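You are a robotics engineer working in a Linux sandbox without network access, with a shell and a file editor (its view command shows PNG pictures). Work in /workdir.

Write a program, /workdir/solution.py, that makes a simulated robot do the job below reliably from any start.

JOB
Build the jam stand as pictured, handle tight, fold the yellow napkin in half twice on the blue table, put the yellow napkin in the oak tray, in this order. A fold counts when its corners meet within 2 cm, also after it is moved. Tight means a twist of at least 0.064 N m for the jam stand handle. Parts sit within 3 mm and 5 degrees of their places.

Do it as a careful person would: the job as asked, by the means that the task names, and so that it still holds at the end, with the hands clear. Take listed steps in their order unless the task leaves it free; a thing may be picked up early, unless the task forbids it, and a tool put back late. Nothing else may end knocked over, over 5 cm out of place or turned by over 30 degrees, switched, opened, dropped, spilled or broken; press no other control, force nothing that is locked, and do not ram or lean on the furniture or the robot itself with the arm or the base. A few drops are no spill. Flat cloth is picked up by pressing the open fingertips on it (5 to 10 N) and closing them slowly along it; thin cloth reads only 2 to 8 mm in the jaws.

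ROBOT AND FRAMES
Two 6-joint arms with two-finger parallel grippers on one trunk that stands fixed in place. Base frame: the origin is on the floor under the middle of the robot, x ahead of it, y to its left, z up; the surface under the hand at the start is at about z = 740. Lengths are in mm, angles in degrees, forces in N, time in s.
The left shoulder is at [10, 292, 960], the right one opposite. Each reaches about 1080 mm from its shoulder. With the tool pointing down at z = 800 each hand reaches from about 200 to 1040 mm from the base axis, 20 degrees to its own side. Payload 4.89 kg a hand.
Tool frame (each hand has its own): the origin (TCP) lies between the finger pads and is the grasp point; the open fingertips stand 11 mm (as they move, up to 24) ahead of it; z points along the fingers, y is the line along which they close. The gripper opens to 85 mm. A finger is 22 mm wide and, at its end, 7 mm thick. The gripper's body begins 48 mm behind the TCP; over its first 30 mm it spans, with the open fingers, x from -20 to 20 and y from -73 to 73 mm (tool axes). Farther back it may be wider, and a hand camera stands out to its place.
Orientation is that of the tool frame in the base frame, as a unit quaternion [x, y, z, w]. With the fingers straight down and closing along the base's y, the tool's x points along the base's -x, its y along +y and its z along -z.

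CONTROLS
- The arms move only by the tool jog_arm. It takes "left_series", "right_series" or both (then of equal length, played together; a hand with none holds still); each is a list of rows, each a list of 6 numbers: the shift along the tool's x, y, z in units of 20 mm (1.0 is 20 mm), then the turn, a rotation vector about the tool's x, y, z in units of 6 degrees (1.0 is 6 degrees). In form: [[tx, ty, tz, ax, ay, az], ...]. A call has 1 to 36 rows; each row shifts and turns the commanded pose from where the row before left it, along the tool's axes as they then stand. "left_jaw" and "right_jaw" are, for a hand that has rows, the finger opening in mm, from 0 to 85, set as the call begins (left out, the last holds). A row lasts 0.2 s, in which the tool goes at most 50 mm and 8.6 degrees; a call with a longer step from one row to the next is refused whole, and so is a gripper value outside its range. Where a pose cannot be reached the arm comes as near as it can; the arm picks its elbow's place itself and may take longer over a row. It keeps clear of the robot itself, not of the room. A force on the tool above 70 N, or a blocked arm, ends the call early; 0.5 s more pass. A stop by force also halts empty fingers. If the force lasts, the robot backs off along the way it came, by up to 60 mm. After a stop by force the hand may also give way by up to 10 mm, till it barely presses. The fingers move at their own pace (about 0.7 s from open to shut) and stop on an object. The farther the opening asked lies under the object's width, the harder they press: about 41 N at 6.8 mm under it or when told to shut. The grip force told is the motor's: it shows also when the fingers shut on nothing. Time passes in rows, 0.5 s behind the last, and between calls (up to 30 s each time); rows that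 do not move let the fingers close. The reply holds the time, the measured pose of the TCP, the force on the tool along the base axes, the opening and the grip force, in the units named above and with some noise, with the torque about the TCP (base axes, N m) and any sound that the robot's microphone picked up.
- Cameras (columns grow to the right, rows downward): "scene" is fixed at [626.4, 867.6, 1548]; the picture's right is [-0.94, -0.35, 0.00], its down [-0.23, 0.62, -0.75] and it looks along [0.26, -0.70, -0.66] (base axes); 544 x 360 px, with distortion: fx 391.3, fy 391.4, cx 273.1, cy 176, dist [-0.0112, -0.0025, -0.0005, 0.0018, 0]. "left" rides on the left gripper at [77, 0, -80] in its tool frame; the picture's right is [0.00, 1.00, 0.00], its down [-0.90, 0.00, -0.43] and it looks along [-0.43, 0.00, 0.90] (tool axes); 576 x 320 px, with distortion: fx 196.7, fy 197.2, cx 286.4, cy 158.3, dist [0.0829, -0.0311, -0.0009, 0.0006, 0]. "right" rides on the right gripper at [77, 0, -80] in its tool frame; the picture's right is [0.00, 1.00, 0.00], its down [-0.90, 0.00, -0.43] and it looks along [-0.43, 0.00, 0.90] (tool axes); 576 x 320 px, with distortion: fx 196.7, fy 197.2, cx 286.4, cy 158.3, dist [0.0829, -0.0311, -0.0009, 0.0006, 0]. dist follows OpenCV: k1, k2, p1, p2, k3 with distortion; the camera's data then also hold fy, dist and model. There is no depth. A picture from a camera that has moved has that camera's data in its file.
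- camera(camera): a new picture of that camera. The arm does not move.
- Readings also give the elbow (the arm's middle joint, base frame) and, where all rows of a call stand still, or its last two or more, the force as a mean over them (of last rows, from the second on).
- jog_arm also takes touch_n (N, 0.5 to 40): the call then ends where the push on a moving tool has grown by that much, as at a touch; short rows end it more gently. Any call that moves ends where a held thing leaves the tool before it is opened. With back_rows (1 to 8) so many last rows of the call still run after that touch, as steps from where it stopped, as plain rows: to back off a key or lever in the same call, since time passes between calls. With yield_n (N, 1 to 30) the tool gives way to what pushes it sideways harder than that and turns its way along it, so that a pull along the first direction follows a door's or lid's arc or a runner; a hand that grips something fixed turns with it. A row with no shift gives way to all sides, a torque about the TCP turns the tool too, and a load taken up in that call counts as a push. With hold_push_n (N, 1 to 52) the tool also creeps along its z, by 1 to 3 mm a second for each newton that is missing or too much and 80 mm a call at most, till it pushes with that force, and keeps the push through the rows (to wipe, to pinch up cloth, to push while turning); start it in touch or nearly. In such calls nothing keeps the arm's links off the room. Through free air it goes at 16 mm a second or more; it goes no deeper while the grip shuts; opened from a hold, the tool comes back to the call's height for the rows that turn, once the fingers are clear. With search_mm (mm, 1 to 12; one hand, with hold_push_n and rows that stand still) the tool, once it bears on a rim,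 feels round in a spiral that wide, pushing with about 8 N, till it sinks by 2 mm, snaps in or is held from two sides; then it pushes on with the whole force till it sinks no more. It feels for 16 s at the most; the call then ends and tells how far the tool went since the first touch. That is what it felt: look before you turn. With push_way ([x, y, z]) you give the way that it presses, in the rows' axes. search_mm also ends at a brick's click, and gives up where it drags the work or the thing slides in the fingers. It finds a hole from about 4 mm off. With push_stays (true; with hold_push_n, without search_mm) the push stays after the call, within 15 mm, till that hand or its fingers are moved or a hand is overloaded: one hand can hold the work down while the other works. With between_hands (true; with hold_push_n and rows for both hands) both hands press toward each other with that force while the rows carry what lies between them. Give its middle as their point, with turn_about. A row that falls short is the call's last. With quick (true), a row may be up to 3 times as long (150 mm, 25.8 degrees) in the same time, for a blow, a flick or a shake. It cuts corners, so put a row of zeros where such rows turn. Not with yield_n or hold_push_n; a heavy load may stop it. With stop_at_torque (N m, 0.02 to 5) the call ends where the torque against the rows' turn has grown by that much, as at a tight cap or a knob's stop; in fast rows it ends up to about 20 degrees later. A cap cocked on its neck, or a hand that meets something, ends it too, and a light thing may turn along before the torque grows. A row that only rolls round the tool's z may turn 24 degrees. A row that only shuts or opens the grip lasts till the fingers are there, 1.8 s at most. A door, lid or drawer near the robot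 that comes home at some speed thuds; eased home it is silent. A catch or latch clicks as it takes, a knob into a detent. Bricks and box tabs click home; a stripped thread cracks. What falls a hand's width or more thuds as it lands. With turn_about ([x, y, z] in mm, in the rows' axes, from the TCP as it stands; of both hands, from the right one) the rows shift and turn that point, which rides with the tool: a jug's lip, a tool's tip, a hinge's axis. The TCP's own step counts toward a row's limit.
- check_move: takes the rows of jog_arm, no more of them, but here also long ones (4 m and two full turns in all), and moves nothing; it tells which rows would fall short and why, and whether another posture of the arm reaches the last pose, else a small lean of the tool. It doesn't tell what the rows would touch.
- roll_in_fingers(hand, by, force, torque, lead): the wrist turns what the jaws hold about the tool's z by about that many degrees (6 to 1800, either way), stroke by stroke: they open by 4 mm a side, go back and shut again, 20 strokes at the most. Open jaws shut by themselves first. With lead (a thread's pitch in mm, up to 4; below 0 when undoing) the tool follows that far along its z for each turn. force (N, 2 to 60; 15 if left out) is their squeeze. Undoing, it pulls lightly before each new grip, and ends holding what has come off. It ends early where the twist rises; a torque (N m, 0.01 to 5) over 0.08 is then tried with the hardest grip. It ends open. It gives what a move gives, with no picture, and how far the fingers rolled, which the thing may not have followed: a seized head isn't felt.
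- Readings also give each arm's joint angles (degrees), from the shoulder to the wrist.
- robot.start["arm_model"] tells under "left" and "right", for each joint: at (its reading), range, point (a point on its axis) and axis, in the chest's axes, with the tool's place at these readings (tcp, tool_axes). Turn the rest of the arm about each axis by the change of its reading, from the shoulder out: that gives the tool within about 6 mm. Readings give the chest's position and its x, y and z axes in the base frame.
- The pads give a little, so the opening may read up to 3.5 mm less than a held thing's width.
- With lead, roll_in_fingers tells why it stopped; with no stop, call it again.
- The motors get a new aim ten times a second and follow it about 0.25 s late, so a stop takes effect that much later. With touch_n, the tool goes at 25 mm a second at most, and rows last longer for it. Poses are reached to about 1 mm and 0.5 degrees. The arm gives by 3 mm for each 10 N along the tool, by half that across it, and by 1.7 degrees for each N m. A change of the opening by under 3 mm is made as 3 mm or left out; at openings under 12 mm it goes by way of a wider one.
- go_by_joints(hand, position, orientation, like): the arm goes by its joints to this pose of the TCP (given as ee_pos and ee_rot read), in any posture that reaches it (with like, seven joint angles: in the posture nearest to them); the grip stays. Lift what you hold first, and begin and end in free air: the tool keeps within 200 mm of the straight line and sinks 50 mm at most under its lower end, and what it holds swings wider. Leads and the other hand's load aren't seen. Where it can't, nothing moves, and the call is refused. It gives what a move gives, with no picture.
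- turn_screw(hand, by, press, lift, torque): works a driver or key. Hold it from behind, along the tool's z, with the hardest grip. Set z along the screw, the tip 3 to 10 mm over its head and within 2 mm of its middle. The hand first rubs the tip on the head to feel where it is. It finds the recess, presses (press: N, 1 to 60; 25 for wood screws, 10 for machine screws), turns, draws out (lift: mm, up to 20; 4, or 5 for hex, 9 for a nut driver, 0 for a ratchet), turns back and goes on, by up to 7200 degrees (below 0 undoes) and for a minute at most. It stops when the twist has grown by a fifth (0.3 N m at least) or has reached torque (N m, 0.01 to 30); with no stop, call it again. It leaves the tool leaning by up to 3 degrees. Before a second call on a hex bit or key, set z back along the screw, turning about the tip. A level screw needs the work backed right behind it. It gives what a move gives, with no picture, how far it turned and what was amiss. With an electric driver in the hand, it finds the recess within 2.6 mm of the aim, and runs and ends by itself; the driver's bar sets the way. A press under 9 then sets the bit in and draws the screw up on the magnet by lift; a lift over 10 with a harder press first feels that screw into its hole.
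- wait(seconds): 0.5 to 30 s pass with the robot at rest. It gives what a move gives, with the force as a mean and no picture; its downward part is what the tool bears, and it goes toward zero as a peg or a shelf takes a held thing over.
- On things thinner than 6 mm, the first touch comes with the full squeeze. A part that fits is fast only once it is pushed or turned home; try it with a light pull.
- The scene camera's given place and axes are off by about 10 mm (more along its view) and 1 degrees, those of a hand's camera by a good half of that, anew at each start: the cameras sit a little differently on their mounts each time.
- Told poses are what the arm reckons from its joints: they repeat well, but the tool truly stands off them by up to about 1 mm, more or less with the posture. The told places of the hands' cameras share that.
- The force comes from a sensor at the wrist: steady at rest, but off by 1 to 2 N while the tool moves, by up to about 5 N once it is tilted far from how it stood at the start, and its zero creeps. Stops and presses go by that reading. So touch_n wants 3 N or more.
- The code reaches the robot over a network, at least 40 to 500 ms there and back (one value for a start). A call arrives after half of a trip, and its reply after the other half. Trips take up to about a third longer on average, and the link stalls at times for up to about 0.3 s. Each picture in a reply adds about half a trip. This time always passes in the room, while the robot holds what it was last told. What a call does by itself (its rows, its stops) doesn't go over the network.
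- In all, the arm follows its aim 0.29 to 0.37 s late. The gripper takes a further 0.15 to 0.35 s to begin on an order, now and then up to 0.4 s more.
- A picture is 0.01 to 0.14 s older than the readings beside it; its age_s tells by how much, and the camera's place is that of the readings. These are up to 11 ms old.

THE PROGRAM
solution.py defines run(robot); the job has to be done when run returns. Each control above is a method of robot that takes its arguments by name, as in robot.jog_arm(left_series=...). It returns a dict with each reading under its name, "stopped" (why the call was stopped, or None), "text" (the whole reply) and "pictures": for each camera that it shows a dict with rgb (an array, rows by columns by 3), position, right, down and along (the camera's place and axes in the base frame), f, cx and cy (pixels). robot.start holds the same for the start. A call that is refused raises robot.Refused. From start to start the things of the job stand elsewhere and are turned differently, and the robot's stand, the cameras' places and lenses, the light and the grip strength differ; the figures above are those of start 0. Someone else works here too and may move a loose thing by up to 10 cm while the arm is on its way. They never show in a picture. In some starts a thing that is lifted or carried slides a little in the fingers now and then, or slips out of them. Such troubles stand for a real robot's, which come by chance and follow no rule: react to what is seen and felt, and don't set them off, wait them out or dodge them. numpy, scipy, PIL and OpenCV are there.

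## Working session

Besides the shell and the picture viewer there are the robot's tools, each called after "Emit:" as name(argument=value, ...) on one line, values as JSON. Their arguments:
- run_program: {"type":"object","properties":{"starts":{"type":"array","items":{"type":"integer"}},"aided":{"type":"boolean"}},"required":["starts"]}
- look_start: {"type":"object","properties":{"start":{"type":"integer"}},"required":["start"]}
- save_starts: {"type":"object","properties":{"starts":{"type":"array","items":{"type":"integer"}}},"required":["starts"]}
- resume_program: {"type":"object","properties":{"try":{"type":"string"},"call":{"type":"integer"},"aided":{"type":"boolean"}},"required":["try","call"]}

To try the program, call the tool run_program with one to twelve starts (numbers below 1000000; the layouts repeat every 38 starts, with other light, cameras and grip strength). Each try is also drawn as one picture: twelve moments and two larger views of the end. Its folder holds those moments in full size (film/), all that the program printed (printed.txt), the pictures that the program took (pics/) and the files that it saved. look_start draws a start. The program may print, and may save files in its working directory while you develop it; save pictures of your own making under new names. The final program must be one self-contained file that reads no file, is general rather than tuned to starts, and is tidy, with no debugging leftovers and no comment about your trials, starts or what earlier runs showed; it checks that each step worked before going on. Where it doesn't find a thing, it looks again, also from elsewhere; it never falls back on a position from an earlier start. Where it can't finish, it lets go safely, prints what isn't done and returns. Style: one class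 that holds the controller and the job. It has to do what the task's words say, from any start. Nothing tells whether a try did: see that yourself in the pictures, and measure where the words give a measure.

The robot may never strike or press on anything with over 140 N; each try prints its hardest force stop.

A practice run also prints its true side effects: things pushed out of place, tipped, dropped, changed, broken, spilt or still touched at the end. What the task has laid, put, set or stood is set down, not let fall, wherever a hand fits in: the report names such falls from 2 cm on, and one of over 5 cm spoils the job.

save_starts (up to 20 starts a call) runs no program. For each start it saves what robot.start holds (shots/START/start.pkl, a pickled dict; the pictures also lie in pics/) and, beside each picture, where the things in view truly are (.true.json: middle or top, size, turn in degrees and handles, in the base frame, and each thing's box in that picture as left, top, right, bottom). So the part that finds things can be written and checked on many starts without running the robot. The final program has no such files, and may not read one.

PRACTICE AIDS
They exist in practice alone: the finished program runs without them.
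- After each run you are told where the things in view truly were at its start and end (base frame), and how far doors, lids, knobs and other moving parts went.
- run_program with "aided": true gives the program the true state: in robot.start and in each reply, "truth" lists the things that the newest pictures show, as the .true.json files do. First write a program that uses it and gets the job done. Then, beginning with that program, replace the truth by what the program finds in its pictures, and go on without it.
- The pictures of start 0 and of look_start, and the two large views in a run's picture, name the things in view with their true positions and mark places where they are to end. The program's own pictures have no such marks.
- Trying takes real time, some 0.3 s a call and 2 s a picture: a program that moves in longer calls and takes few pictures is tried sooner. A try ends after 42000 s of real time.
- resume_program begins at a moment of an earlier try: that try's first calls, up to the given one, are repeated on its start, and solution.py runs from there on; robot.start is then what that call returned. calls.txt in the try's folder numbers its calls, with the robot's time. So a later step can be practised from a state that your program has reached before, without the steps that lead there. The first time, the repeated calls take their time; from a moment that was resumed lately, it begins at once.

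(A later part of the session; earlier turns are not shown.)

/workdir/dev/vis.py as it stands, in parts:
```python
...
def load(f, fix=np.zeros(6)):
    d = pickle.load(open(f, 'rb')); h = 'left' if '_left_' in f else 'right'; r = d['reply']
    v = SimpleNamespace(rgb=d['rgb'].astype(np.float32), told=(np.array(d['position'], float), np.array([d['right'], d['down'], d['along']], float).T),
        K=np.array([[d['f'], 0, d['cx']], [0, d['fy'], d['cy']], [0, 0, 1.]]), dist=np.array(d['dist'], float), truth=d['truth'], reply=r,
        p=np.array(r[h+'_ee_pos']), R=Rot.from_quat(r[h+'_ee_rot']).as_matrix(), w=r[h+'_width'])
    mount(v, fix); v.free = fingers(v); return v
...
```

```bash
cd /workdir && cat dev/base.py && cat dev/vis.py
```

```text
import numpy as np, cv2, pickle
from scipy.spatial.transform import Rotation as Rot
DOWN = np.diag([-1.0, 1.0, -1.0]); UP = np.array([0, 0, 1.])
def rz(a): return Rot.from_euler('z', a, degrees=True).as_matrix()
def ry(a): return Rot.from_euler('y', a, degrees=True).as_matrix()
def rx(a): return Rot.from_euler('x', a, degrees=True).as_matrix()
def rv(v, a): return Rot.from_rotvec(np.array(v, float)/np.linalg.norm(v)*a, degrees=True).as_matrix()
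np.set_printoptions(precision=1, suppress=True, linewidth=200)
LOG = open('log.txt', 'w', buffering=1)
def log(*a): print(*a, file=LOG)
class B:
    def __init__(s, robot):
        s.r = robot; s.last = robot.start; s.got = robot.start; s.n = 0
        s.cmd = {h: s.aim(h) for h in ('left', 'right')}
    def pose(s, h):
        return np.array(s.last[h+'_ee_pos'], float), Rot.from_quat(s.last[h+'_ee_rot']).as_matrix()
    def aim(s, h):
        p, R = s.pose(h); f = R.T @ np.array(s.last[h+'_force'])
        if np.linalg.norm(f) < 3: f = f*0
        return p - R @ (f*[.15, .15, .3]), R
    def move(s, ways, jaw=None, step=40., turn=8., hold=0, tag='', **kw):
        hs = list(ways); cur = {h: s.cmd[h] for h in hs}; rows = {h: [] for h in hs}
        for k in range(len(ways[hs[0]])):
            n = 1; seg = {}
            for h in hs:
                p, R = cur[h]; q, Q = ways[h][k]; q = np.array(q, float); Q = R if Q is None else Q
                w = Rot.from_matrix(R.T @ Q).as_rotvec(degrees=True); seg[h] = (q-p, w); cur[h] = (q, Q, R)
                n = max(n, int(np.ceil(max(np.linalg.norm(q-p)/step, np.linalg.norm(w)/turn) - 1e-6)))
            for h in hs:
                d, w = seg[h]; R = cur[h][2]; dR = Rot.from_rotvec(w/n, degrees=True).as_matrix(); cur[h] = cur[h][:2]
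                for i in range(n):
                    rows[h].append([float(v) for v in np.r_[R.T@d/n/20, w/n/6]]); R = R@dR
        for h in hs: rows[h] += [[0.]*6]*hold
        for i in range(0, len(rows[hs[0]]), 36):
            a = {h+'_series': rows[h][i:i+36] for h in hs}
            if jaw is not None:
                for h in hs: a[h+'_jaw'] = jaw[h] if isinstance(jaw, dict) else jaw
            s.last = s.r.jog_arm(**a, **kw)
            if s.last['stopped']: break
        for h in hs:
            p, R = s.aim(h); err = p - cur[h][0]; ang = np.degrees(Rot.from_matrix(R @ cur[h][1].T).magnitude())
            bad = s.last['stopped'] or 'hold_push_n' in kw or np.linalg.norm(err) > 3 or ang > 2
            s.cmd[h] = (p, R if ang > 1.5 else cur[h][1]) if bad else cur[h]
            s.say(h, '%s err %s %.1f' % (tag, err, ang))
        return s.last
    def go(s, h, p, R=None, **kw): return s.move({h: [(p, R)]}, **kw)
    def still(s, hs, n=3, **kw):
        hs = [hs] if isinstance(hs, str) else hs
        return s.move({h: [s.cmd[h]] for h in hs}, hold=n-1, **kw)
    def say(s, h, t=''):
        l = s.last
        log(h[0].upper(), t, 't', l['time_s'], l[h+'_ee_pos'], 'F', l.get(h+'_mean force', l[h+'_force']), 'T', l[h+'_torque'], 'w', l[h+'_width'], l[h+'_gripper_force'], (l['stopped'] or '').replace('\n', ' ')[:70], s.extra())
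    def extra(s):
        return [x for x in s.last['text'].split('\n') if not x.startswith(('left_', 'right_', 'chest', 'time_s', 'left joints', 'right joints', 'stopped'))] or ''
    def snap(s, c, name=''):
        got = s.r.camera(camera=c); s.n += 1; s.got = got
        d = dict(got['pictures'][c]); d['reply'] = {k: v for k, v in s.last.items() if k != 'pictures'}
        d['truth'] = got.get('truth')
        pickle.dump(d, open('p%02d_%s_%s.pkl' % (s.n, c, name), 'wb'))
        return d
    def thing(s, name): return [t for t in s.got.get('truth') or [] if t['name'] == name]
    def nap(s):
        for t in s.thing('yellow napkin'):
            log('NAP', t['own_corners'], t['top_z'], t['lies_open']); return np.array(t['own_corners'])
def tipz(w): return np.interp(w, [0, 20, 40, 60, 85], [24.5, 24, 22.5, 19, 11])
STARTS = {(554.7, 82.4): 0, (542.6, 140.2): 1, (706.5, 256.8): 2, (622.7, 186.1): 3, (577.7, 197.0): 4, (536.0, 163.5): 5, (610.4, 135.9): 6, (587.1, 142.1): 7, (551.0, 103.2): 8, (616.3, 210.7): 9, (545.3, 130.1): 10, (642.8, 183.2): 11, (550.8, 105.9): 12, (551.9, 98.2): 13, (540.4, 145.5): 14, (533.1, 172.2): 15, (674.0, 182.8): 16, (553.6, 86.8): 17, (615.3, 127.4): 18, (647.2, 140.7): 19, (551.6, 102.4): 20, (662.3, 221.1): 21, (554.8, 79.8): 22, (601.2, 160.9): 23, (542.6, 141.5): 24, (542.2, 142.6): 25, (537.6, 158.5): 26, (651.0, 225.2): 27, (591.9, 147.5): 28, (540.2, 149.1): 29, (531.4, 178.0): 30, (625.5, 185.0): 31, (606.2, 134.3): 32, (537.1, 162.5): 33, (639.0, 101.0): 34, (551.9, 95.0): 35, (580.5, 181.2): 36, (668.8, 233.5): 37, (535.7, 165.2): 38, (548.6, 116.7): 39}
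def which(robot):
    p = robot.start['left_ee_pos']; return STARTS[min(STARTS, key=lambda k: abs(k[0]-p[0]) + abs(k[1]-p[1]))]
import numpy as np, cv2, pickle, glob, sys
from types import SimpleNamespace
from scipy.optimize import least_squares
from scipy.spatial.transform import Rotation as Rot
sys.path.insert(0, '/workdir/dev')
UP = np.array([0, 0, 1.])
np.set_printoptions(precision=2, suppress=True, linewidth=200)
def tip_ahead(w): return np.interp(w, [0, 20, 40, 60, 85], [24.5, 24, 22.5, 19, 11])
def load(f, fix=np.zeros(6)):
    d = pickle.load(open(f, 'rb')); h = 'left' if '_left_' in f else 'right'; r = d['reply']
    v = SimpleNamespace(rgb=d['rgb'].astype(np.float32), told=(np.array(d['position'], float), np.array([d['right'], d['down'], d['along']], float).T),
        K=np.array([[d['f'], 0, d['cx']], [0, d['fy'], d['cy']], [0, 0, 1.]]), dist=np.array(d['dist'], float), truth=d['truth'], reply=r,
        p=np.array(r[h+'_ee_pos']), R=Rot.from_quat(r[h+'_ee_rot']).as_matrix(), w=r[h+'_width'])
    mount(v, fix); v.free = fingers(v); return v
def mount(v, fix):
    v.eye = v.told[0] + v.told[1] @ fix[:3]; v.axes = v.told[1] @ Rot.from_rotvec(fix[3:], degrees=True).as_matrix()
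def project(v, P):
    q = (np.asarray(P, float) - v.eye) @ v.axes; z = np.maximum(q[..., 2], 1e-3); x, y = q[..., 0]/z, q[..., 1]/z
    r = np.minimum(x*x + y*y, 3.2); k1, k2, p1, p2, k3 = v.dist; g = 1 + r*(k1 + r*(k2 + r*k3))
    u = np.stack([x*g + 2*p1*x*y + p2*(r + 2*x*x), y*g + p1*(r + 2*y*y) + 2*p2*x*y], -1)*np.diag(v.K)[:2] + v.K[:2, 2]
    return np.where((q[..., 2:] > 1) & (r[..., None] < 3.2), u, -99).astype(np.float32)
def fingers(v):
    free = np.ones(v.rgb.shape[:2], np.uint8); a = v.w/2; t = tip_ahead(v.w)
    for s in (1, -1):
        for box in ([(14, a - 3, t + 4), (14, a + 12, t + 4), (16, a - 4, t - 45), (16, a + 22, t - 45)], [(18, a - 4, t - 38), (18, a + 24, t - 30), (22, 0, -55), (22, 70, -45)]):
            P = np.array([(e*x, s*y, z) for x, y, z in box for e in (1, -1)]); q = (v.p + P @ v.R.T - v.eye) @ v.axes
            u = q[:, :2]/q[:, 2:]*v.K[0, 0] + v.K[:2, 2]
            cv2.fillConvexPoly(free, cv2.convexHull(u.astype(np.int32)), 0)
    return free
def sample(v, img, P):
    u = project(v, P); return cv2.remap(img, u, None, cv2.INTER_LINEAR), cv2.remap(v.free, u, None, cv2.INTER_NEAREST) > 0
def grid(c, half, z, step):
    n = np.arange(-half, half + step/2, step); X, Y = np.meshgrid(c[0] + n, c[1] + n, indexing='ij'); return np.dstack([X, Y, np.full_like(X, z)])
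def calibrate(views, centre, z, say=False):
    fix = np.zeros(6)
    for turn in range(3):
        G = grid(centre, 220, z, 1.); tops = []
        for v in views:
            mount(v, fix); f = np.log(v.rgb[..., 2] + 20) - np.log(v.rgb[..., 0] + 20); t, ok = sample(v, f, G)
            d = G - v.eye; ok &= (d @ v.axes[:, 2])*np.linalg.norm(d, axis=2)/-d[..., 2] < 520
            tops.append((cv2.GaussianBlur(t, (0, 0), 1.5), ok))
        S = (13, 5, 3)[turn]; H = 20; obs = []
        for i in range(H + 13, 441 - H - 13, 24):
            for j in range(H + 13, 441 - H - 13, 24):
                seen = [k for k, (t, ok) in enumerate(tops) if ok[i-H-S:i+H+S+1, j-H-S:j+H+S+1].all()]
                if len(seen) < 3: continue
                ref = tops[seen[0]][0][i-H:i+H+1, j-H:j+H+1]; row = np.full((len(views), 3), np.nan)
                if ref.std() < .08: continue
                for k in seen:
                    m = cv2.matchTemplate(tops[k][0][i-H-S:i+H+S+1, j-H-S:j+H+S+1], ref, cv2.TM_CCOEFF_NORMED); a, b = np.unravel_index(m.argmax(), m.shape)
                    if m[a, b] < .8 or min(a, b) == 0 or max(a, b) == 2*S: continue
                    sub = [(c[0] - c[2])/(2*(c[0] - 2*c[1] + c[2])) for c in (m[a-1:a+2, b], m[a, b-1:b+2])]
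                    d = (G[i, j] + [a - S + sub[0], b - S + sub[1], 0] - views[k].eye) @ views[k].axes; row[k] = d/np.linalg.norm(d)
                if np.isfinite(row[:, 0]).sum() >= 3: obs.append(row)
        obs = np.array(obs); has = np.isfinite(obs[..., 0]); obs = np.nan_to_num(obs)
        def misses(x, full=False):
            for v in views: mount(v, x)
            eye = np.array([v.eye for v in views]); d = np.einsum('kab,nkb->nka', np.array([v.axes for v in views]), obs)
            A = (np.eye(3) - d[..., None]*d[..., None, :])*has[..., None, None]
            X = np.linalg.solve(A.sum(1), np.einsum('nkab,kb->na', A, eye)[..., None])[..., 0]
            e = np.einsum('nkab,nkb->nka', A, X[:, None] - eye)[has]
            return (X, np.linalg.norm(e, axis=1)) if full else np.r_[e.ravel(), x/[6, 6, 6, .6, .6, .6]]
        fix = least_squares(misses, fix, loss='soft_l1', f_scale=.5).x; X, e = misses(fix, True); z = np.median(X[:, 2])
        if say: print('  ', len(obs), has.sum(0), fix, 'z %.2f' % z, 'miss %.2f %.2f' % (np.median(e), np.percentile(e, 90)))
    return fix, z, np.median(e)
if __name__ == '__main__':
    import time; out = {}
    for s in (0, 1, 2, 3, 4, 5, 6, 8, 11, 14):
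        for h in ('right', 'left'):
            V = [load(f) for f in sorted(glob.glob(f'runs/017_start{s}/p*_{h}_cal.pkl'))]; t = time.time()
            fix, z, e = calibrate(V, (835, 25), 741, s == 0); print(s, h, fix, 'z %.2f e %.2f t %.1f' % (z, e, time.time() - t)); out[s, h] = fix
    pickle.dump(out, open('dev/fix.pkl', 'wb'))
```

```bash
cd /workdir && cat dev/vis2.py && cat dev/nap12.py && cat dev/e12.py
```

```text
import sys; sys.path.insert(0,'/workdir/dev')
from vis import *
from scipy.ndimage import gaussian_filter1d
Z = 740.
def turn(a): c, s = np.cos(np.radians(a)), np.sin(np.radians(a)); return np.array([[c, -s], [s, c]])
def colours(v):
    L = np.log(cv2.GaussianBlur(v.rgb, (0, 0), .7) + 8); warm, red, light = L[..., 0] - L[..., 2], L[..., 0] - L[..., 1], L.mean(2)
    t, ok = sample(v, np.dstack([warm, red, light]), grid((900, 0), 600, Z, 12)); t = t[ok & (t[..., 0] > -.6)]
    ref = np.median(t[t[:, 0] < np.percentile(t[:, 0], 8) + .12], 0); w, r, l = warm - ref[0], red - ref[1], light - ref[2]
    v.edge = ((v.rgb[..., 0] + 8)*np.exp(-ref[0]) - v.rgb[..., 2] - 8)/np.exp(ref[2])
    v.kind = {k: (m & (v.free > 0)).astype(np.float32) for k, m in dict(
        table=(abs(w) < .14), steel=(w > .1) & (w < .36) & (l > -.6),
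        walnut=(w > .4) & (w < 1) & (r > .52*w) & (r < .8*w) & (l < -.1),
        marmalade=((w > 1.2) & (r > .55) & (r < .62*w)) | ((w > .5) & (r > .55*w) & (r < .8*w) & (l > .05)),
        raspberry=(w > .3) & (r > .82*w),
        beech=(w > .62) & (w < 1.02) & (abs(r - .46*w) < .045),
        ash=(w > .42) & (w < .95) & (abs(r - .47*w) < .045),
        oak=(w > .88) & (w < 1.3) & (abs(r - .435*w) < .055),
        cloth=(w > .33) & (r < .16 + .2*w) & (l > -.6)).items()}
def outline(corners, top, foot, kind, step=3., turns=180):
    c = np.array(corners, float); c = np.vstack([c, c[:1]]); s = np.r_[0, np.cumsum(np.linalg.norm(np.diff(c, axis=0), axis=1))]
    at = lambda t: np.c_[np.interp(t % s[-1], s, c[:, 0]), np.interp(t % s[-1], s, c[:, 1])]
    t = np.linspace(0, s[-1], int(s[-1]/step), endpoint=False); d = at(t + .5) - at(t - .5)
    return SimpleNamespace(points=at(t), normals=d[:, ::-1]*[1, -1]/np.linalg.norm(d, axis=1)[:, None], top=top, foot=foot, kind=kind, turns=turns)
def rounded(length, width, radius):
    return [np.array([x*(length/2 - radius), y*(width/2 - radius)]) + turn(90*k + a)[:, 0]*radius for k, (x, y) in enumerate(((1, 1), (-1, 1), (-1, -1), (1, -1))) for a in range(0, 91, 10)]
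half = [(58, 8), (44, 8), (38, 5), (-36, 5), (-38, 14), (-54, 14), (-58, 8)]
SH = dict(base=outline(rounded(186, 94, 47), 22, 0, 'walnut'), block=outline(rounded(100, 40, 1), 22, 0, 'ash'), lid=outline(rounded(56, 56, 28), 12, 6, 'beech', 2, 0),
    marmalade=outline(rounded(48, 48, 24), 44, 44, 'marmalade', 2, 0), raspberry=outline(rounded(48, 48, 24), 44, 44, 'raspberry', 2, 0),
    handle=outline(half + [(x, -y) for x, y in half[::-1]], 11, 11, 'steel', 2, 360), tray=outline(rounded(260, 260, 22), 35, 0, 'oak', 6, 90), napkin=outline(rounded(354, 354, 1), 1, 1, 'cloth', 8, 90))
def spots(v, sh, centre, reach, lift=0, least=.45):
    size = np.linalg.norm(sh.points, axis=1).max(); step = max(2., size/40); n = int((size + 12)/step) + 1
    G = grid(centre, reach + size, Z + sh.top + lift, step); own = sample(v, v.kind[sh.kind], G)[0]; yaws = np.arange(0, max(sh.turns, 1), 6); maps = []
    for a in yaws:
        k = np.zeros((2*n + 1,)*2, np.uint8); cv2.fillPoly(k, [np.int32(((sh.points @ turn(a).T)[:, ::-1]/step + n)*16)], 1, shift=4)
        ring = cv2.dilate(k, cv2.getStructuringElement(cv2.MORPH_ELLIPSE, (2*int(max(10, 3*step)/step) + 1,)*2)) - k
        maps.append(cv2.filter2D(own, -1, k/k.sum() - ring/ring.sum(), borderType=cv2.BORDER_CONSTANT))
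    best = np.max(maps, 0); yaw = yaws[np.argmax(maps, 0)]; out = []
    best[abs(G[..., :2] - centre[:2]).max(2) > reach] = 0
    while best.max() > least and len(out) < 4:
        i = np.unravel_index(best.argmax(), best.shape); out.append((np.r_[G[i][:2], yaw[i]], best[i])); best[np.linalg.norm(G - G[i], axis=2) < min(size*1.5, 60)] = 0
    return out
def fit(v, sh, pose, lift=0, reaches=(8, 4, 3, 2.5)):
    pose = np.array(pose, float); grow = 0
    for reach in reaches:
        r = sh.points @ turn(pose[2]).T; n = sh.normals @ turn(pose[2]).T; p = r + pose[:2]
        z = Z + lift + np.where(((v.eye[:2] - p)*n).sum(1) > 0, sh.foot, sh.top); s = np.arange(-reach - 4, reach + 4.1, .25) + grow
        P = np.dstack([p[:, None] + s[:, None]*n[:, None], np.repeat(z[:, None], len(s), 1)]); q, ok = sample(v, v.edge, P)
        g = -gaussian_filter1d(q, 4, axis=1, order=1)[:, 16:-16]*4; k = g.argmax(1); top = g.max(1); ok = ok[:, 8:-8].all(1) & (k > 0) & (k < g.shape[1] - 1)
        if ok.sum() < 10: return pose, 0, 0
        ok &= top > max(.25*np.median(top[ok]), .01); e = s[16:-16][k]
        if ok.sum() < 10: return pose, 0, 0
        J = np.c_[n, np.radians(n[:, 1]*r[:, 0] - n[:, 0]*r[:, 1])*(sh.turns > 0), np.ones(len(n))][ok]; e = e[ok]; w = np.ones(len(e))
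        for i in range(8):
            d = np.linalg.solve(J.T*w @ J + np.diag([.01, .01, .01, 1]), J.T*w @ e); w = 1/(1 + ((e - J @ d)/max(.5, reach/2**i))**2)
        pose += d[:3]; grow = d[3]
    return pose, (abs(e - J @ d) < 1).sum()/len(n), grow
NAMES = dict(base='jam stand base', block='spoon block', lid='jam pot lid', marmalade='marmalade pot', raspberry='raspberry jam pot', handle='jam stand handle', tray='napkin tray', napkin='yellow napkin')
def true(v, k):
    out = []
    for t in v.truth:
        if t['name'] == NAMES[k]:
            c = t.get('centre', t.get('top')); a = t.get('yaw', 7) + {'block': 90, 'handle': 90}.get(k, 0); out.append(np.r_[c[:2], a])
    return out
if __name__ == '__main__':
    F = pickle.load(open('dev/fix.pkl', 'rb')); import time
    for k in sys.argv[1:]:
        sh = SH[k]; print('==', k)
        for tag in (('p01', 'p04', 'p07', 'p08') if k not in ('tray', 'napkin') else ('p01', 'p09', 'p15')):
            E = []; extra = []; miss = 0
            for (s, h), fix in F.items():
                for f in glob.glob(f'runs/017_start{s}/{tag}_{h}*.pkl'):
                    v = load(f, fix); colours(v); T = true(v, k); got = []
                    for p, sc in spots(v, sh, np.array([870, {'tray': 380, 'napkin': 0}.get(k, -300)]), 260, least=.25):
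                        q, good, grow = fit(v, sh, p); t = [t for t in T if np.hypot(*(q - t)[:2]) < 10]
                        if t: d = q - t[0]; m = sh.turns or 1e-9; d[2] = (d[2] + m/2) % m - m/2; E.append(np.r_[d, grow, sc, good]); got.append(1)
                        else: extra.append((round(float(sc), 2), round(float(good), 2)))
                    miss += len(T) - len(got)
            E = np.array(E)
            if len(E): print(tag, len(E), 'miss', miss, 'mean', E.mean(0), 'sd', E.std(0)[:4], 'min', E.min(0)[4:], 'extra', sorted(extra)[::-1][:4])
HS = ['left', 'right']; SG = {'left': 1, 'right': -1}; XE = 605
def tcp(pt, R, w=0): return np.array(pt, float) - R @ np.array([0, 0, tipz(w)]), R
def spread(c): return max(np.linalg.norm(a-b) for a in c for b in c)
def res(b, name, cam='left'):
    b.pic = b.snap(cam, name); c = b.nap()
    if c is None: log('RES', name, 'not seen'); return
    d = (c - c[2]); t = b.thing('yellow napkin')[0]
    log('RES %-6s %3.0f  C%s A%s B%s D%s top %d %.2f' % (name, spread(c), c[2].round().astype(int), d[0].round().astype(int), d[1].round().astype(int), d[3].round().astype(int), t['top_z'], t['lies_open'])); return c.astype(float)
def pinch(b, P, R, W, F, top=70):
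    hs = list(P)
    b.move({h: [tcp(P[h] + top*UP, R[h], W), tcp(P[h] + 4*UP, R[h], W)] for h in hs}, jaw=W, step=30)
    b.still(hs, 4, hold_push_n=F, tag='press')
    b.still(hs, 4, jaw=0, hold_push_n=F, tag='pinch')
R0 = {h: rz(-SG[h]*90) @ DOWN for h in HS}
def fold1(b, over, Y=25, tl=25):
    A, Bc, C, D = b.nap().astype(float)
    ex = (D-A+C-Bc); ex /= np.linalg.norm(ex); ey = np.cross(UP, ex); yaw = np.degrees(np.arctan2(ex[1], ex[0]))
    mid = (A+Bc+C+D)/4; half = np.linalg.norm(A+D-Bc-C)/4 - 16; L = np.linalg.norm(D+C-A-Bc)/4
    b.move({h: [(np.array([780, 25 + SG[h]*220, 950]), R0[h])] for h in HS})
    pinch(b, {h: mid + SG[h]*half*ey for h in HS}, {h: rz(yaw) @ R0[h] for h in HS}, 30, 8)
    def at(h, c, z, a, t): return tcp(np.r_[c[:2], 741 + z] + SG[h]*half*rz(a)[:, 1], rz(a) @ ry(t) @ R0[h])
    def path(pts, **kw): b.move({h: [at(h, *x) for x in pts] for h in HS}, **kw)
    end = XE - over + L - 16
    path([(mid, 20, yaw, 0), (mid, L + 10, yaw, 0), ([XE - 30, Y], L + 10, 0, 0)], step=25, hold=2)
    path([([XE - 30, Y], L - 80, 0, 0), ([XE + 20, Y], L - 95, 0, tl*.3), ([XE + 85, Y], 45, 0, tl*.8), ([end, Y], 10, 0, tl)], step=15)
    return np.array([end, Y - half, 741]), half, L
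def faces(b, Y, R, name, W=62):
    way = {}
    for h in Y:
        n = R[h][:, 1]*np.sign(R[h][2, 1]); x = XE - 4 - 11*abs(R[h][0, 0])
        way[h] = [tcp(np.array([px, Y[h], z]) + n*W/2, R[h], W) for px, z in ((545, 760), (560, 719), (x, 719), (x, 728))]
    b.move(way, jaw=W, step=30); res(b, name)
    b.move({h: [tcp([XE - 4 - 11*abs(R[h][0, 0]), Y[h], 744], R[h])] for h in Y}, jaw=0, step=4, hold=2, tag='pinch')
def calib(b, h):
    s = SG[h]; o = 'left' if h == 'right' else 'right'
    b.move({o: [([560, -s*400, 1050], DOWN)], h: [([740, s*60, 1000], DOWN)]}, hold=1); b.snap(h, 'cal')
    for p, a, t in (((720, 30, 860), 0, -25), ((790, 70, 870), 75, -10), ((750, 90, 920), 75, 15), ((730, 50, 860), 0, 15), ((760, 10, 880), -75, 25)):
        b.move({h: [([p[0], s*p[1], p[2]], rz(-s*a) @ ry(t) @ DOWN)]}, hold=1); b.snap(h, 'cal')
    if h == 'left':
        b.move({h: [([700, 330, 980], DOWN)]}, hold=1); b.snap(h, 'tray0')
        b.move({h: [([620, 150, 900], ry(25) @ DOWN)]}, hold=1); b.snap(h, 'edge')
    else:
        b.move({h: [([760, -300, 1000], DOWN)]}, hold=1); b.snap(h, 'parts')
        b.move({h: [([720, -300, 900], ry(15) @ DOWN)]}, hold=1); b.snap(h, 'base')
def fold2(b, E, half, L, over, peak=100, inset=16, slack=6, back=8, zr=756, wr=14, seq=1, xin=0, pitch=20, tl=25, slope=.7):
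    b.still('left', 3, jaw=25)
    b.move({'left': [(b.cmd['left'][0] - 25*b.cmd['left'][1][:, 2] + 10*UP, None), (b.cmd['left'][0] + 90*UP, None)]}, step=30)
    Rf = ry(-70) @ R0['left']
    b.move({'left': [([640, 130, 860], ry(-30) @ R0['left']), ([560, 60, 830], ry(-60) @ R0['left'])]}, jaw=60); c = res(b, 'fold1')
    y0 = (c[1, 1] + c[2, 1])/2 + inset; y1 = (c[0, 1] + c[3, 1])/2 - inset - back
    faces(b, {'left': y0}, {'left': Rf}, 'open'); res(b, 'shut')
    way = {'left': [], 'right': []}; N = 16
    for k in range(1, N + 1):
        a = 180*k/N; u = .5*k/N + .25*(1 - np.cos(np.radians(a))); s = np.sin(np.radians(a))
        z = min(peak*2*np.sqrt(u*(1 - u)) if u < .5 else peak, slope*(1 - u)*(y1 - y0))
        way['left'].append(tcp([XE - 4 + xin*u, y0 + (y1 - y0)*u, 744 + z + (zr - 744)*u], ry((pitch - 20)*s) @ Rf @ rz(-a)))
        way['right'].append(tcp([E[0] - slack*min(1, k/3), E[1] + (2*half - back)*u, 751 + z], rv([1, -1, 0], 12*u) @ ry(tl*max(0, 1 - k/5)) @ rz(-a) @ R0['right']))
    b.move(way, step=20, hold=2); res(b, 'laid2')
    out = {'left': [(b.cmd['left'][0] + [-35, 0, 0], None), (b.cmd['left'][0] + [-50, 0, 60], None)], 'right': [(b.cmd['right'][0] + 30*UP, None), (b.cmd['right'][0] + [-40, -60, 100], None)]}
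    for hs in ([HS], [['left'], ['right']], [['right'], ['left']])[seq]:
        b.still(hs, 3, jaw={'left': wr, 'right': 22}); b.move({h: out[h] for h in hs}, step=15)
        if seq and len(hs) and hs[0] == HS[seq - 1]: res(b, 'half')
    b.move({'right': [([690, 70, 900], ry(10) @ DOWN)]}, jaw=85)
    return res(b, 'fold2', 'right')
def carry(b, c, q=16, hl=70, tilt=0, g=66, zf=8):
    tray = [x for x in b.r.start['truth'] if x['name'] == 'napkin tray'][0]
    tc = np.array(tray['top']); ta = (tray['yaw'] + 45) % 90 - 45
    y = c[:, 1].mean() - q; Rb = b.cmd['left'][1]
    b.move({'left': [([530, y, 820], Rb)], 'right': [([640, -150, 950], DOWN)]}, jaw=50)
    faces(b, {'left': y}, {'left': Rb}, 'open3'); res(b, 'shut3')
    G = tc + rz(ta) @ [g + 16 - q, g, 0]; d = rz(45 + ta)[:, 0]
    for lean in range(0, 45, 2):
        Rt = ry(-lean) @ rz(ta) @ rx(-tilt) @ DOWN
        if np.hypot(*(G - 242*Rt[:, 2] - [60, 420, 0])[:2]) < 870: break
    S = np.array([XE - 5, y, 741]); Rf = ry(-45) @ R0['right']; log('lean', lean, 'tray', tc, ta)
    way = [tcp(S + [-25, 15, 30], Rf), tcp(S + [-25, 60, hl], rz(-30) @ Rf)]
    b.move({'left': way + [tcp(G - 170*d + (hl - 4)*UP, Rt), tcp(G - 90*d + 30*UP, Rt), tcp(G + zf*UP, Rt)]}, step=15, hold=2); res(b, 'laid4')
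    b.move({'left': [tcp(G + (zf + 3)*UP, Rt, 14)]}, jaw=14, hold=3)
    z = Rt[:, 2]
    b.move({'left': [tcp(G + (zf + 3)*UP - 30*z + 8*d, Rt, 20), tcp(G + 90*UP - 30*z, Rt, 20), (tc + [-40, 0, 150], ry(-10) @ DOWN)]}, step=15)
    b.still('left', 3, jaw=85); c = res(b, 'tray'); log('RES in', ((c - tc) @ rz(ta)).mean(0))
def run(robot):
    b = B(robot)
    v = {0: (17, dict(back=0), {}), 1: (17, dict(back=8), {}), 2: (17, dict(back=16), {}), 3: (17, dict(back=24), {}), 4: (17, dict(slope=.5, back=0), {}), 5: (17, dict(slope=.5, back=8), {}),
         6: (17, dict(slope=.5, back=16), {}), 7: (17, dict(slope=.9, back=16), {}), 8: (17, dict(seq=0), {}), 9: (17, dict(seq=2), {}), 11: (17, dict(zr=751, back=12), {}), 14: (17, dict(slack=12), {})}[which(robot)]
    log('VAR', v); E, half, L = fold1(b, v[0]); c = fold2(b, E, half, L, v[0], **v[1]); carry(b, c, **v[2])
```

```bash
cd /workdir && cat dev/jam6.py && cat dev/kin.py && cat dev/dry.py && cat /tmp/d10.py; cat dev/show.sh dev/res.sh dev/mont.py dev/crop.py dev/col.py
```

```text
def things(b, name):
    return b.thing(name) or [t for t in b.r.start['truth'] if t['name'] == name]
def tell(b, *names):
    for t in b.got.get('truth') or []:
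        if any(n in t['name'] for n in names): log('   T', {k: v for k, v in t.items() if k not in ('box', 'size')})
def jam(b, var):
    phi, hold, lead = var; log('VAR', var); H = 'right'; arm = Arm(b.r.start, H)
    b.move({'right': [([720, -300, 960], DOWN)], 'left': [([830, 140, 960], ry(-35) @ DOWN)]})
    b.snap('left', 'card'); b.snap(H, 'over'); tell(b, 'jam', 'pot')
    base = things(b, 'jam stand base')[0]; bc = np.array(base['centre']); by = base['yaw'] + 90; bx, bl = rz(by)[:, 0], rz(by)[:, 1]
    pots = [things(b, n)[0] for n in ('marmalade pot', 'raspberry jam pot')]; lids = things(b, 'jam pot lid'); spoons = things(b, 'jam spoon')
    h = things(b, 'jam stand handle')[0]; c = np.array(h['centre']); a = rz(h['yaw'] + 90) @ [np.cos(.058), 0, np.sin(.058)]; u = -a
    g = c + 10*a; f = np.radians(phi); W = 20
    for rho in range(0, 45):
        o = np.cross(u, UP); o *= np.sign(o[0])/np.linalg.norm(o); dn = np.cross(u, o); dn *= -np.sign(dn[2]); r = np.radians(rho)
        z0 = dn*np.cos(r) + o*np.sin(r); z = np.cos(f)*z0 + np.sin(f)*u; x = np.cos(f)*u - np.sin(f)*z0; R = np.c_[x, np.cross(z, x), z]
        q, ok = arm.ik(g - 18*z, R, np.array([10, 40, 40, 100, 90, -80.]))
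        if ok and q[2] > 12: break
    low = 11*abs(R[2, 0]) + (W/2 + 7)*abs(R[2, 1]); d = (g[2] - 741 - low)/-z[2]; p = g + (d - 24)*z; log('rho', rho, 'depth', d, q)
    b.move({H: [(p - 90*z + 40*UP, R)]}, jaw=85); b.snap(H, 'handle')
    b.move({H: [(p - 40*z, R)]}, jaw=85); b.snap(H, 'handle')
    b.move({H: [(p - 6*z, R)]}, jaw=W, step=15)
    b.move({H: [(p + 5*z, R)]}, step=3, touch_n=4, tag='touch')
    b.still(H, 3, jaw=0, tag='grip'); p, R = b.pose(H); b.snap(H, 'held'); tell(b, 'handle')
    sock = R.T @ (c - 58*a - p); ax = R.T @ a; log('socket', sock, ax)
    b.go(H, p + 30*UP - 10*z, R, step=10)
    Rf = rz(5) @ ry(-(90 - phi)) @ DOWN; log(Rf @ ax)
    top = np.r_[bc[:2], 771]; pf = top - Rf @ sock
    b.move({H: [(p + 130*UP - [120, 0, 0], R), (pf + 90*UP, Rf), (pf + 12*UP, Rf)]}, step=30, hold=2)
    b.snap(H, 'above'); tell(b, 'handle', 'base')
    b.go(H, pf + 3*UP, Rf, step=10)
    way = [float(v) for v in Rf.T @ -UP]
    if hold == 1: b.still(H, 3, hold_push_n=8, search_mm=4, push_way=way, tag='search')
    else: b.go(H, pf - 14*UP, Rf, step=2, touch_n=5, tag='down')
    b.snap(H, 'set'); tell(b, 'handle', 'base')
    b.still(H, 4, jaw=30, tag='open'); b.snap(H, 'free'); tell(b, 'handle', 'base')
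    p = b.cmd[H][0]; b.move({H: [(p - 50*Rf[:, 2], Rf)]}, step=20); b.still(H, 3, jaw=85); b.snap(H, 'back'); tell(b, 'handle', 'base')
    b.move({H: [(p - 50*Rf[:, 2] + 90*UP, Rf), (top + 170*UP, DOWN)]}); b.snap(H, 'top'); tell(b, 'handle', 'base')
    h = things(b, 'jam stand handle')[0]
    if h['tilt'] < 15:
        if hold:
            Rl = rz(-50) @ ry(-45) @ DOWN; Rl = Rl @ rz(180); pt = np.r_[bc[:2], 760] + 62*bl
            b.move({'left': [([600, 50, 950], rz(-100) @ DOWN), (pt + 120*UP - 40*Rl[:, 2], Rl), (pt + 10*UP - 24*Rl[:, 2], Rl)]}, jaw=0)
            b.go('left', pt - 25*UP - 24*Rl[:, 2], step=3, touch_n=4, tag='touch')
            b.still('left', 3, hold_push_n=12, push_stays=True, push_way=[float(v) for v in Rl.T @ -UP], tag='stay')
        k = np.r_[bc[:2], h['foot_top_z'][1] - 8]
        b.go(H, k, DOWN, jaw=45, step=20)
        for i in range(3):
            b.last = b.r.roll_in_fingers(hand=H, by=1800 if i else 360, force=15, torque=0.1, lead=lead); b.say(H, 'roll'); log(b.last['text'][-400:])
            b.cmd[H] = b.aim(H); b.snap(H, 'rolled'); tell(b, 'handle', 'base')
            if b.last['stopped']: break
        b.move({H: [(b.cmd[H][0] + 80*UP, None), (top + 190*UP, DOWN)]}, jaw=50)
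        if hold: b.move({'left': [(b.cmd['left'][0] + 100*UP + [-30, 60, 0], None), ([600, 100, 950], rz(-100) @ DOWN)]})
    b.still(H, 3, jaw=85); b.snap(H, 'built'); tell(b, 'handle', 'base')
    base = things(b, 'jam stand base')[0]; bc = np.array(base['centre']); by = base['yaw'] + 90; bx, bl = rz(by)[:, 0], rz(by)[:, 1]
    def carry(src, zs, R, W, grip, dst, zd, Rd, open_, name, search=4):
        b.move({H: [(np.r_[b.cmd[H][0][:2], 930], None), (np.r_[src[:2], 930], R)]}, jaw=85); b.snap(H, name)
        b.move({H: [(np.r_[src[:2], zs + 45], R), (np.r_[src[:2], zs], R)]}, jaw=W, step=25)
        b.still(H, 3, jaw=grip, tag='grip')
        zc = 945 if name == 'spoon' else 900
        b.move({H: [(np.r_[src[:2], zs + 25], R), (np.r_[src[:2], zc], R), (np.r_[dst[:2], zc], Rd), (np.r_[dst[:2], zd + 4], Rd)]}, step=30, hold=2); b.snap(H, name + '_above'); tell(b, name)
        b.still(H, 3, hold_push_n=8, search_mm=search, tag='search')
        b.still(H, 3, jaw=open_, tag='open'); b.snap(H, name + '_set'); tell(b, name)
        b.go(H, b.cmd[H][0] + 50*UP, step=25)
    for t, s in zip(pots, (1, -1)):
        R = rz(by - s*90) @ DOWN; carry(np.array(t['centre']), 797, R, 72, 45, bc + s*53*bl, 817, R, 68, 'pot')
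    b.go(H, [bc[0], bc[1], 930], step=40); b.snap(H, 'pots'); tell(b, 'pot')
    lids = sorted(lids, key=lambda t: t['centre'][1])
    for t, s, n in zip(lids, (-1, 1), ('raspberry jam pot', 'marmalade pot')):
        pot = things(b, n)[0]; R = rz(by - s*90) @ DOWN
        carry(np.array(t['centre']), 779, R, 35, 5, np.array(pot['centre']), pot['foot_top_z'][1] + 39, R, 32, 'lid')
    for t, s in zip(sorted(spoons, key=lambda t: t['centre'][0]), (1, -1)):
        carry(np.array(t['centre']), 852, rz(t['yaw'] + 90) @ DOWN, 40, 15, bc + s*32*bx, 852 + 14, rz(by) @ DOWN, 36, 'spoon')
    b.move({H: [(np.r_[bc[:2], 940], DOWN), (np.r_[bc[0] - 100, bc[1], 900], ry(-25) @ DOWN)]}, jaw=85); b.snap(H, 'end'); tell(b, 'jam', 'pot')
import numpy as np
from scipy.spatial.transform import Rotation as Rot
def rodr(a, t):
    K = np.array([[0,-a[2],a[1]],[a[2],0,-a[0]],[-a[1],a[0],0]]); return np.eye(3)+np.sin(t)*K+(1-np.cos(t))*K@K
class Arm:
    def __init__(s, start, h):
        m = start['arm_model'][h]; k=[0,1,3,4,5,6]
        c = np.array(start['chest position']); A=np.array(start['chest axes']).T
        s.q0=np.array(m['at'])[k]; s.lim=np.array(m['range'])[k]
        s.pt=np.array(m['point'])[k]@A.T+c; s.ax=np.array(m['axis'])[k]@A.T; s.ax/=np.linalg.norm(s.ax,axis=1)[:,None]
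        s.tcp=A@np.array(m['tcp'])+c; s.R=A@np.array(m['tool_axes']).T
    def fk(s,q):
        R=np.eye(3); t=np.zeros(3); P=[];A=[]
        for i in range(6):
            P.append(R@s.pt[i]+t); A.append(R@s.ax[i])
            r=rodr(s.ax[i],np.radians(q[i]-s.q0[i])); t=t+R@(s.pt[i]-r@s.pt[i]); R=R@r
        return R@s.tcp+t,R@s.R,np.array(P),np.array(A)
    def ik(s,p,R,q=None,it=40):
        q=(s.q0 if q is None else q).copy()
        for _ in range(it):
            x,Q,P,A=s.fk(q); e=np.r_[(p-x)/200,Rot.from_matrix(R@Q.T).as_rotvec()]
            if np.abs(e).max()<1e-3: return q,True
            J=np.vstack([np.cross(A,x-P).T/200,A.T]); d=J.T@np.linalg.solve(J@J.T+1e-3*np.eye(6),e)
            q+=np.degrees(d*min(1,0.4/np.abs(d).max())); q[2]=max(q[2],2)
        return q,False
"""kinematic dry run of solution.py against a fake robot: reports unreachable rows / joint limits"""
import sys, os, pickle, json, numpy as np
sys.path.insert(0, '/workdir/dev'); from kin import Arm
from scipy.spatial.transform import Rotation as Rot
class Fake:
    def __init__(s, n, truth):
        s.start = pickle.load(open(f'/workdir/shots/{n}/start.pkl', 'rb')); s.truth = truth; s.start['truth'] = truth(s); s.k = 0; s.t = 0
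        s.arm = {h: Arm(s.start, h) for h in ('left', 'right')}; s.q = {h: s.arm[h].q0.copy() for h in s.arm}
        s.p = {h: (np.array(s.start[h+'_ee_pos'], float), Rot.from_quat(s.start[h+'_ee_rot']).as_matrix()) for h in s.arm}
    def reply(s):
        d = {k: v for k, v in s.start.items() if k != 'pictures'}; d.update(stopped=None, text='', time_s=round(s.t, 1))
        for h in s.arm: d[h+'_ee_pos'] = s.p[h][0].round(1).tolist(); d[h+'_ee_rot'] = Rot.from_matrix(s.p[h][1]).as_quat().tolist()
        return d
    def jog_arm(s, **a):
        s.k += 1; n = max(len(a.get(h+'_series', [])) for h in s.arm); s.t += .2*n + .8; bad = {}; near = 1e9
        for i in range(n):
            W = {}
            for h in s.arm:
                if h+'_series' in a:
                    r = np.array(a[h+'_series'][i]); p, R = s.p[h]; s.p[h] = p + R@r[:3]*20, R@Rot.from_rotvec(r[3:]*6, degrees=True).as_matrix()
                    q, ok = s.arm[h].ik(*s.p[h], s.q[h]); lim = (q < s.arm[h].lim[:, 0]) | (q > s.arm[h].lim[:, 1]); jump = np.abs(q - s.q[h]).max(); s.q[h] = q
                    if not ok or lim.any() or q[2] < 12 or jump > 25: bad.setdefault(h, (i, ok, s.p[h][0].round(), q.round(), round(jump)))
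                x, R, P, A = s.arm[h].fk(s.q[h]); W[h] = np.vstack([np.linspace(P[j], P[j+1], 6) for j in range(2, 5)] + [np.linspace(P[5], x - 90*R[:, 2], 5)])
                low = W[h][W[h][:, 0] > 560][:, 2].min(initial=1e9)
                if low < 800: bad.setdefault(h+'low', (i, round(low)))
            near = min(near, np.linalg.norm(W['left'][:, None] - W['right'][None], axis=2).min())
        if bad or near < 170: print('call', s.k, bad, 'near', round(near))
        return s.reply()
    def camera(s, camera): return {'pictures': {camera: s.start['pictures'][camera]}, 'truth': s.truth(s)}
def dry(n, truth):
    os.makedirs('/tmp/dry', exist_ok=True); os.chdir('/tmp/dry'); g = {}; exec(open('/workdir/solution.py').read(), g); f = Fake(n, truth); g['run'](f); print(n, 'time', f.t)
import sys,json; sys.path.insert(0,'/workdir/dev'); from dry import *
for n in (0,2,5,7,9,14):
    T=json.load(open(f'/workdir/shots/{n}/pics/000_scene.true.json')); T=T if isinstance(T,list) else T['things']
    def truth(f):
        t=[dict(x) for x in T]; k=getattr(f,'k',0)
        for x in t:
            if x['name']=='yellow napkin' and k>5: x['own_corners']=[[580,201,735],[580,-151 if k<14 else 201,735],[580,-151 if k<14 else 201,735],[580,201,735]]
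        return t
    dry(n,truth)
#!/bin/bash
# compact log
grep -E "^(L|R|VAR|rho|socket|   T|RES|NAP)" $1 | sed -e 's/hand): the force.*//' -e 's/\.0\([],]\)/\1/g' -e "s/'//g" -e 's/{name: //' -e 's/centre: //' -e 's/foot_top_z/z/' -e 's/stopped in row/stop/' -e 's/ T \[[^]]*\]//' -e 's/the right tool went since the first touch/went/' -e 's/jam stand //' | awk '!/^   T/ || !seen[$0]++' | cut -c1-${2:-200}
#!/bin/bash
for d in $(ls -d runs/$1_start* | sort -t t -k3 -n); do echo "== ${d#*start} $(grep VAR $d/log.txt) w: $(grep pinch $d/log.txt | sed 's/.* w \([0-9.]*\) .*/\1/' | tr '\n' ' ')"; grep -E "^RES" $d/log.txt | grep -vE "RES (${2:-fold1|press|laid2|shut}) " | tr -s ' ' | sed 's/\[ /[/g' | cut -c5-90;  grep -E "reach|blocked|stopped" $d/log.txt | sed 's/ F \[.*w [0-9.]* [0-9.]*//' | cut -c1-170 | head -2; done
import sys, pickle, numpy as np, cv2
from PIL import Image
def rd(f):
    if f.endswith('.pkl'): return pickle.load(open(f,'rb'))['rgb']
    return np.array(Image.open(f).convert('RGB'))
def mont(ims, out, cols=2, scale=1.5, labels=None):
    ims=[cv2.resize(np.ascontiguousarray(i),None,fx=scale,fy=scale,interpolation=cv2.INTER_CUBIC) if scale!=1 else i.copy() for i in ims]
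    H=max(i.shape[0] for i in ims); W=max(i.shape[1] for i in ims)
    rows=-(-len(ims)//cols); c=np.zeros((rows*H,cols*W,3),np.uint8)
    for k,i in enumerate(ims):
        if i.ndim==2: i=np.dstack([i]*3)
        if labels: i=np.ascontiguousarray(i); cv2.putText(i,labels[k],(3,14),0,0.45,(255,255,0),1)
        c[k//cols*H:k//cols*H+i.shape[0],k%cols*W:k%cols*W+i.shape[1]]=i
    Image.fromarray(c).save(out)
if __name__=='__main__':
    out,cols,scale=sys.argv[1],int(sys.argv[2]),float(sys.argv[3])
    mont([rd(f) for f in sys.argv[4:]],out,cols,scale,[f.split('/')[-1][:-4] for f in sys.argv[4:]])
import sys, pickle, numpy as np, cv2
sys.path.insert(0,'dev'); from mont import mont
def proj(d,P):
    v=np.array(P,float)-d['position']; z=v@d['along']; return np.array([d['cx']+d['f']*(v@d['right'])/z, d['cy']+d['f']*(v@d['down'])/z]), z
def crop(f,P,half=150,n=300):
    d=pickle.load(open(f,'rb')); c,z=proj(d,P); s=n/(2*half*d['f']/z)
    return cv2.warpAffine(d['rgb'],np.array([[s,0,n/2-s*c[0]],[0,s,n/2-s*c[1]]]),(n,n),flags=cv2.INTER_CUBIC)
import sys, json; sys.path.insert(0,'/workdir/dev')
from vis import *
def startview(s, h):
    st = pickle.load(open(f'/workdir/shots/{s}/start.pkl','rb')); d = dict(st['pictures'][h]); d['reply'] = st
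    T = {}
    for c in ('scene','left','right'):
        t = json.load(open(f'/workdir/shots/{s}/pics/000_{c}.true.json')); t = t if isinstance(t, list) else t['things']
        for x in t: T[x['name'], tuple(x.get('centre', x.get('top')))] = x
    d['truth'] = list(T.values()); f = f'/tmp/s_{h}_.pkl'; pickle.dump(d, open(f,'wb')); return load(f)
def feats(rgb):
    L = np.log(rgb + 8); return np.dstack([L[...,0]-L[...,2], L[...,0]-L[...,1], L.mean(2)])
if __name__ == '__main__':
    F = pickle.load(open('dev/fix.pkl','rb')); V = [startview(s, h) for s in range(40) for h in ('right','left')]
    for (s,h),fix in F.items(): V += [load(f, fix) for f in glob.glob(f'runs/017_start{s}/p*_{h}_*.pkl') if any(k in f for k in ('cal','parts','base','tray0'))]
    S = {}
    for v in V:
        f = feats(v.rgb); G = grid((900,0), 280, 740, 10); t, ok = sample(v, f, G); t = t[ok]
        if len(t) < 200: continue
        blue = t[t[:,0] < np.percentile(t[:,0], 10) + .15]; ref = np.median(blue, 0); S.setdefault('table abs', []).append(ref); S.setdefault('table', []).extend(blue[::40] - ref)
        for x in v.truth:
            c = np.array(x.get('centre', x.get('top'))); a = np.radians(x.get('yaw', 0)); n = x['name']; e = np.array([np.cos(a), np.sin(a), 0]); g = np.cross(UP, e)
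            pts = {'jam stand base': [c + 7*UP + s*20*e + k*33*g for s in (1,-1) for k in (1,-1)], 'marmalade pot': [c + 10*UP], 'raspberry jam pot': [c + 10*UP], 'jam pot lid': [c - 2*UP + 18*k for k in (e,-e,g,-g)],
                   'spoon block': [c + 11*UP], 'jam spoon': [c + 43*UP], 'napkin tray': [c, c + 60*e, c - 60*g], 'jam stand handle': [c]}.get(n)
            if n == 'yellow napkin': pts = c + np.random.uniform(-100, 100, (6,3))*[1,1,0]
            if pts is None: continue
            t, ok = sample(v, f, np.array(pts)[None]); S.setdefault(n, []).extend(t[ok] - ref)
    for n, a in S.items():
        a = np.array(a); print('%-18s %4d' % (n, len(a)), *[np.percentile(a[:,k], [2,10,50,90,98]) for k in range(3)])
    from PIL import Image
    im = np.full((700, 1000, 3), 255, np.uint8)
    for k, (n, a) in enumerate(S.items()):
        if n == 'table abs': continue
        col = [(0,0,0),(0,0,255),(120,60,0),(255,140,0),(0,180,0),(255,0,0),(200,0,200),(0,200,200),(200,200,0),(120,120,120),(100,0,160)][k]; cv2.putText(im, n, (5, 15*k+5), 0, .5, col)
        for p in a: cv2.circle(im, (int(100 + p[0]*280), int(620 - p[1]*330)), 2, col, -1)
    for w in np.arange(0, 3.1, .5): cv2.putText(im, str(w), (int(100 + w*280), 690), 0, .5, (0,0,0))
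    for w in np.arange(0, 1.9, .25): cv2.putText(im, str(w), (950, int(620 - w*330)), 0, .5, (0,0,0))
    Image.fromarray(im).save('view/a.png')
```

View /workdir/start0/pics/000_scene.png

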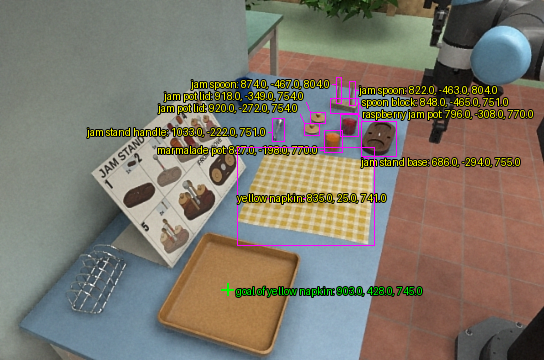

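```bash
cd /workdir && ls runs/017_start0 runs/009_start0 runs/018_start0 && python3 - <<'E'
import pickle
d=pickle.load(open('runs/017_start0/p07_right_parts.pkl','rb'))
for t in d['truth']: print(t)
E
python3 dev/mont.py view/a.png 2 1.6 runs/017_start0/p07_right_parts.pkl runs/017_start0/p08_right_base.pkl runs/017_start2/p07_right_parts.pkl runs/017_start5/p07_right_parts.pkl
```

```text
runs/009_start0:
calls.txt
film
film.png
log.txt
p01_left_card.pkl
p02_right_over.pkl
p03_right_handle.pkl
p04_right_handle.pkl
p05_right_held.pkl
p06_right_above.pkl
p07_right_set.pkl
p08_right_free.pkl
p09_right_back.pkl
p10_right_top.pkl
p11_right_rolled.pkl
p12_right_rolled.pkl
p13_right_built.pkl
p14_right_pot.pkl
p15_right_pot_above.pkl
p16_right_pot_set.pkl
p17_right_pot.pkl
p18_right_pot_above.pkl
p19_right_pot_set.pkl
p20_right_pots.pkl
p21_right_lid.pkl
p22_right_lid_above.pkl
p23_right_lid_set.pkl
p24_right_lid.pkl
p25_right_lid_above.pkl
p26_right_lid_set.pkl
p27_right_spoon.pkl
p28_right_spoon_above.pkl
p29_right_spoon_set.pkl
p30_right_spoon.pkl
p31_right_spoon_above.pkl
p32_right_spoon_set.pkl
p33_right_end.pkl
pics
printed.txt
solution.py

runs/017_start0:
calls.txt
film
film.png
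log.txt
p01_right_cal.pkl
p02_right_cal.pkl
p03_right_cal.pkl
p04_right_cal.pkl
p05_right_cal.pkl
p06_right_cal.pkl
p07_right_parts.pkl
p08_right_base.pkl
p09_left_cal.pkl
p10_left_cal.pkl
p11_left_cal.pkl
p12_left_cal.pkl
p13_left_cal.pkl
p14_left_cal.pkl
p15_left_tray0.pkl
p16_left_edge.pkl
p17_left_nap.pkl
p18_left_fold1.pkl
p19_left_open.pkl
p20_left_shut.pkl
p21_left_laid2.pkl
p22_left_half.pkl
p23_right_fold2.pkl
p24_left_open3.pkl
p25_left_shut3.pkl
p26_left_laid4.pkl
p27_left_tray.pkl
pics
printed.txt
solution.py

runs/018_start0:
calls.txt
film
film.png
log.txt
p01_left_fold1.pkl
p02_left_open.pkl
p03_left_shut.pkl
p04_left_laid2.pkl
p05_left_half.pkl
p06_right_fold2.pkl
p07_left_open3.pkl
p08_left_shut3.pkl
p09_left_laid4.pkl
p10_left_tray.pkl
pics
printed.txt
solution.py
{'name': 'jam stand base', 'centre': [686.0, -294.0, 755.0], 'size': [186.0, 94.0, 31.0], 'yaw': -94.0, 'tilt': 0, 'foot_top_z': [740.0, 771.0]}
{'name': 'marmalade pot', 'centre': [827.0, -198.0, 770.0], 'size': [56.0, 56.0, 60.0], 'yaw': -97.0, 'tilt': 0, 'foot_top_z': [740.0, 800.0]}
{'name': 'jam pot lid', 'centre': [920.0, -272.0, 754.0], 'size': [56.0, 56.0, 29.0], 'yaw': -82.0, 'tilt': 0, 'foot_top_z': [740.0, 769.0]}
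{'name': 'raspberry jam pot', 'centre': [796.0, -308.0, 770.0], 'size': [56.0, 56.0, 60.0], 'yaw': -99.0, 'tilt': 0, 'foot_top_z': [740.0, 800.0]}
{'name': 'jam pot lid', 'centre': [918.0, -349.0, 754.0], 'size': [56.0, 56.0, 29.0], 'yaw': -91.0, 'tilt': 0, 'foot_top_z': [740.0, 769.0]}
{'name': 'jam spoon', 'centre': [822.0, -463.0, 804.0], 'size': [25.0, 12.0, 116.0], 'yaw': -94.0, 'tilt': 0, 'foot_top_z': [746.0, 862.0]}
{'name': 'jam spoon', 'centre': [874.0, -467.0, 804.0], 'size': [25.0, 12.0, 116.0], 'yaw': -94.0, 'tilt': 0, 'foot_top_z': [746.0, 862.0]}
{'name': 'jam stand handle', 'centre': [1033.0, -222.0, 751.0], 'size': [28.0, 28.0, 116.0], 'yaw': -166.0, 'tilt': 87, 'foot_top_z': [728.0, 774.0]}
{'name': 'yellow napkin', 'centre': [835.0, 25.0, 741.0], 'corners': [[991.0, 221.0, 741.0], [637.0, 177.0, 741.0], [679.0, -172.0, 741.0], [1034.0, -129.0, 741.0]], 'top_z': 751.0, 'own_corners': [[637.0, 177.0, 741.0], [679.0, -172.0, 741.0], [1034.0, -129.0, 741.0], [991.0, 221.0, 741.0]], 'lies_open': 0.99}
{'name': 'blue table', 'top': [960.0, 20.0, 740.0], 'size': [1290.0, 710.0], 'yaw': -90.0}
{'name': 'napkin tray', 'top': [903.0, 428.0, 745.0], 'size': [240.0, 240.0], 'yaw': -87.0}
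{'name': 'spoon block', 'centre': [848.0, -465.0, 751.0], 'size': [40.0, 100.0, 22.0], 'yaw': -94.0, 'tilt': 0, 'foot_top_z': [740.0, 762.0]}
```

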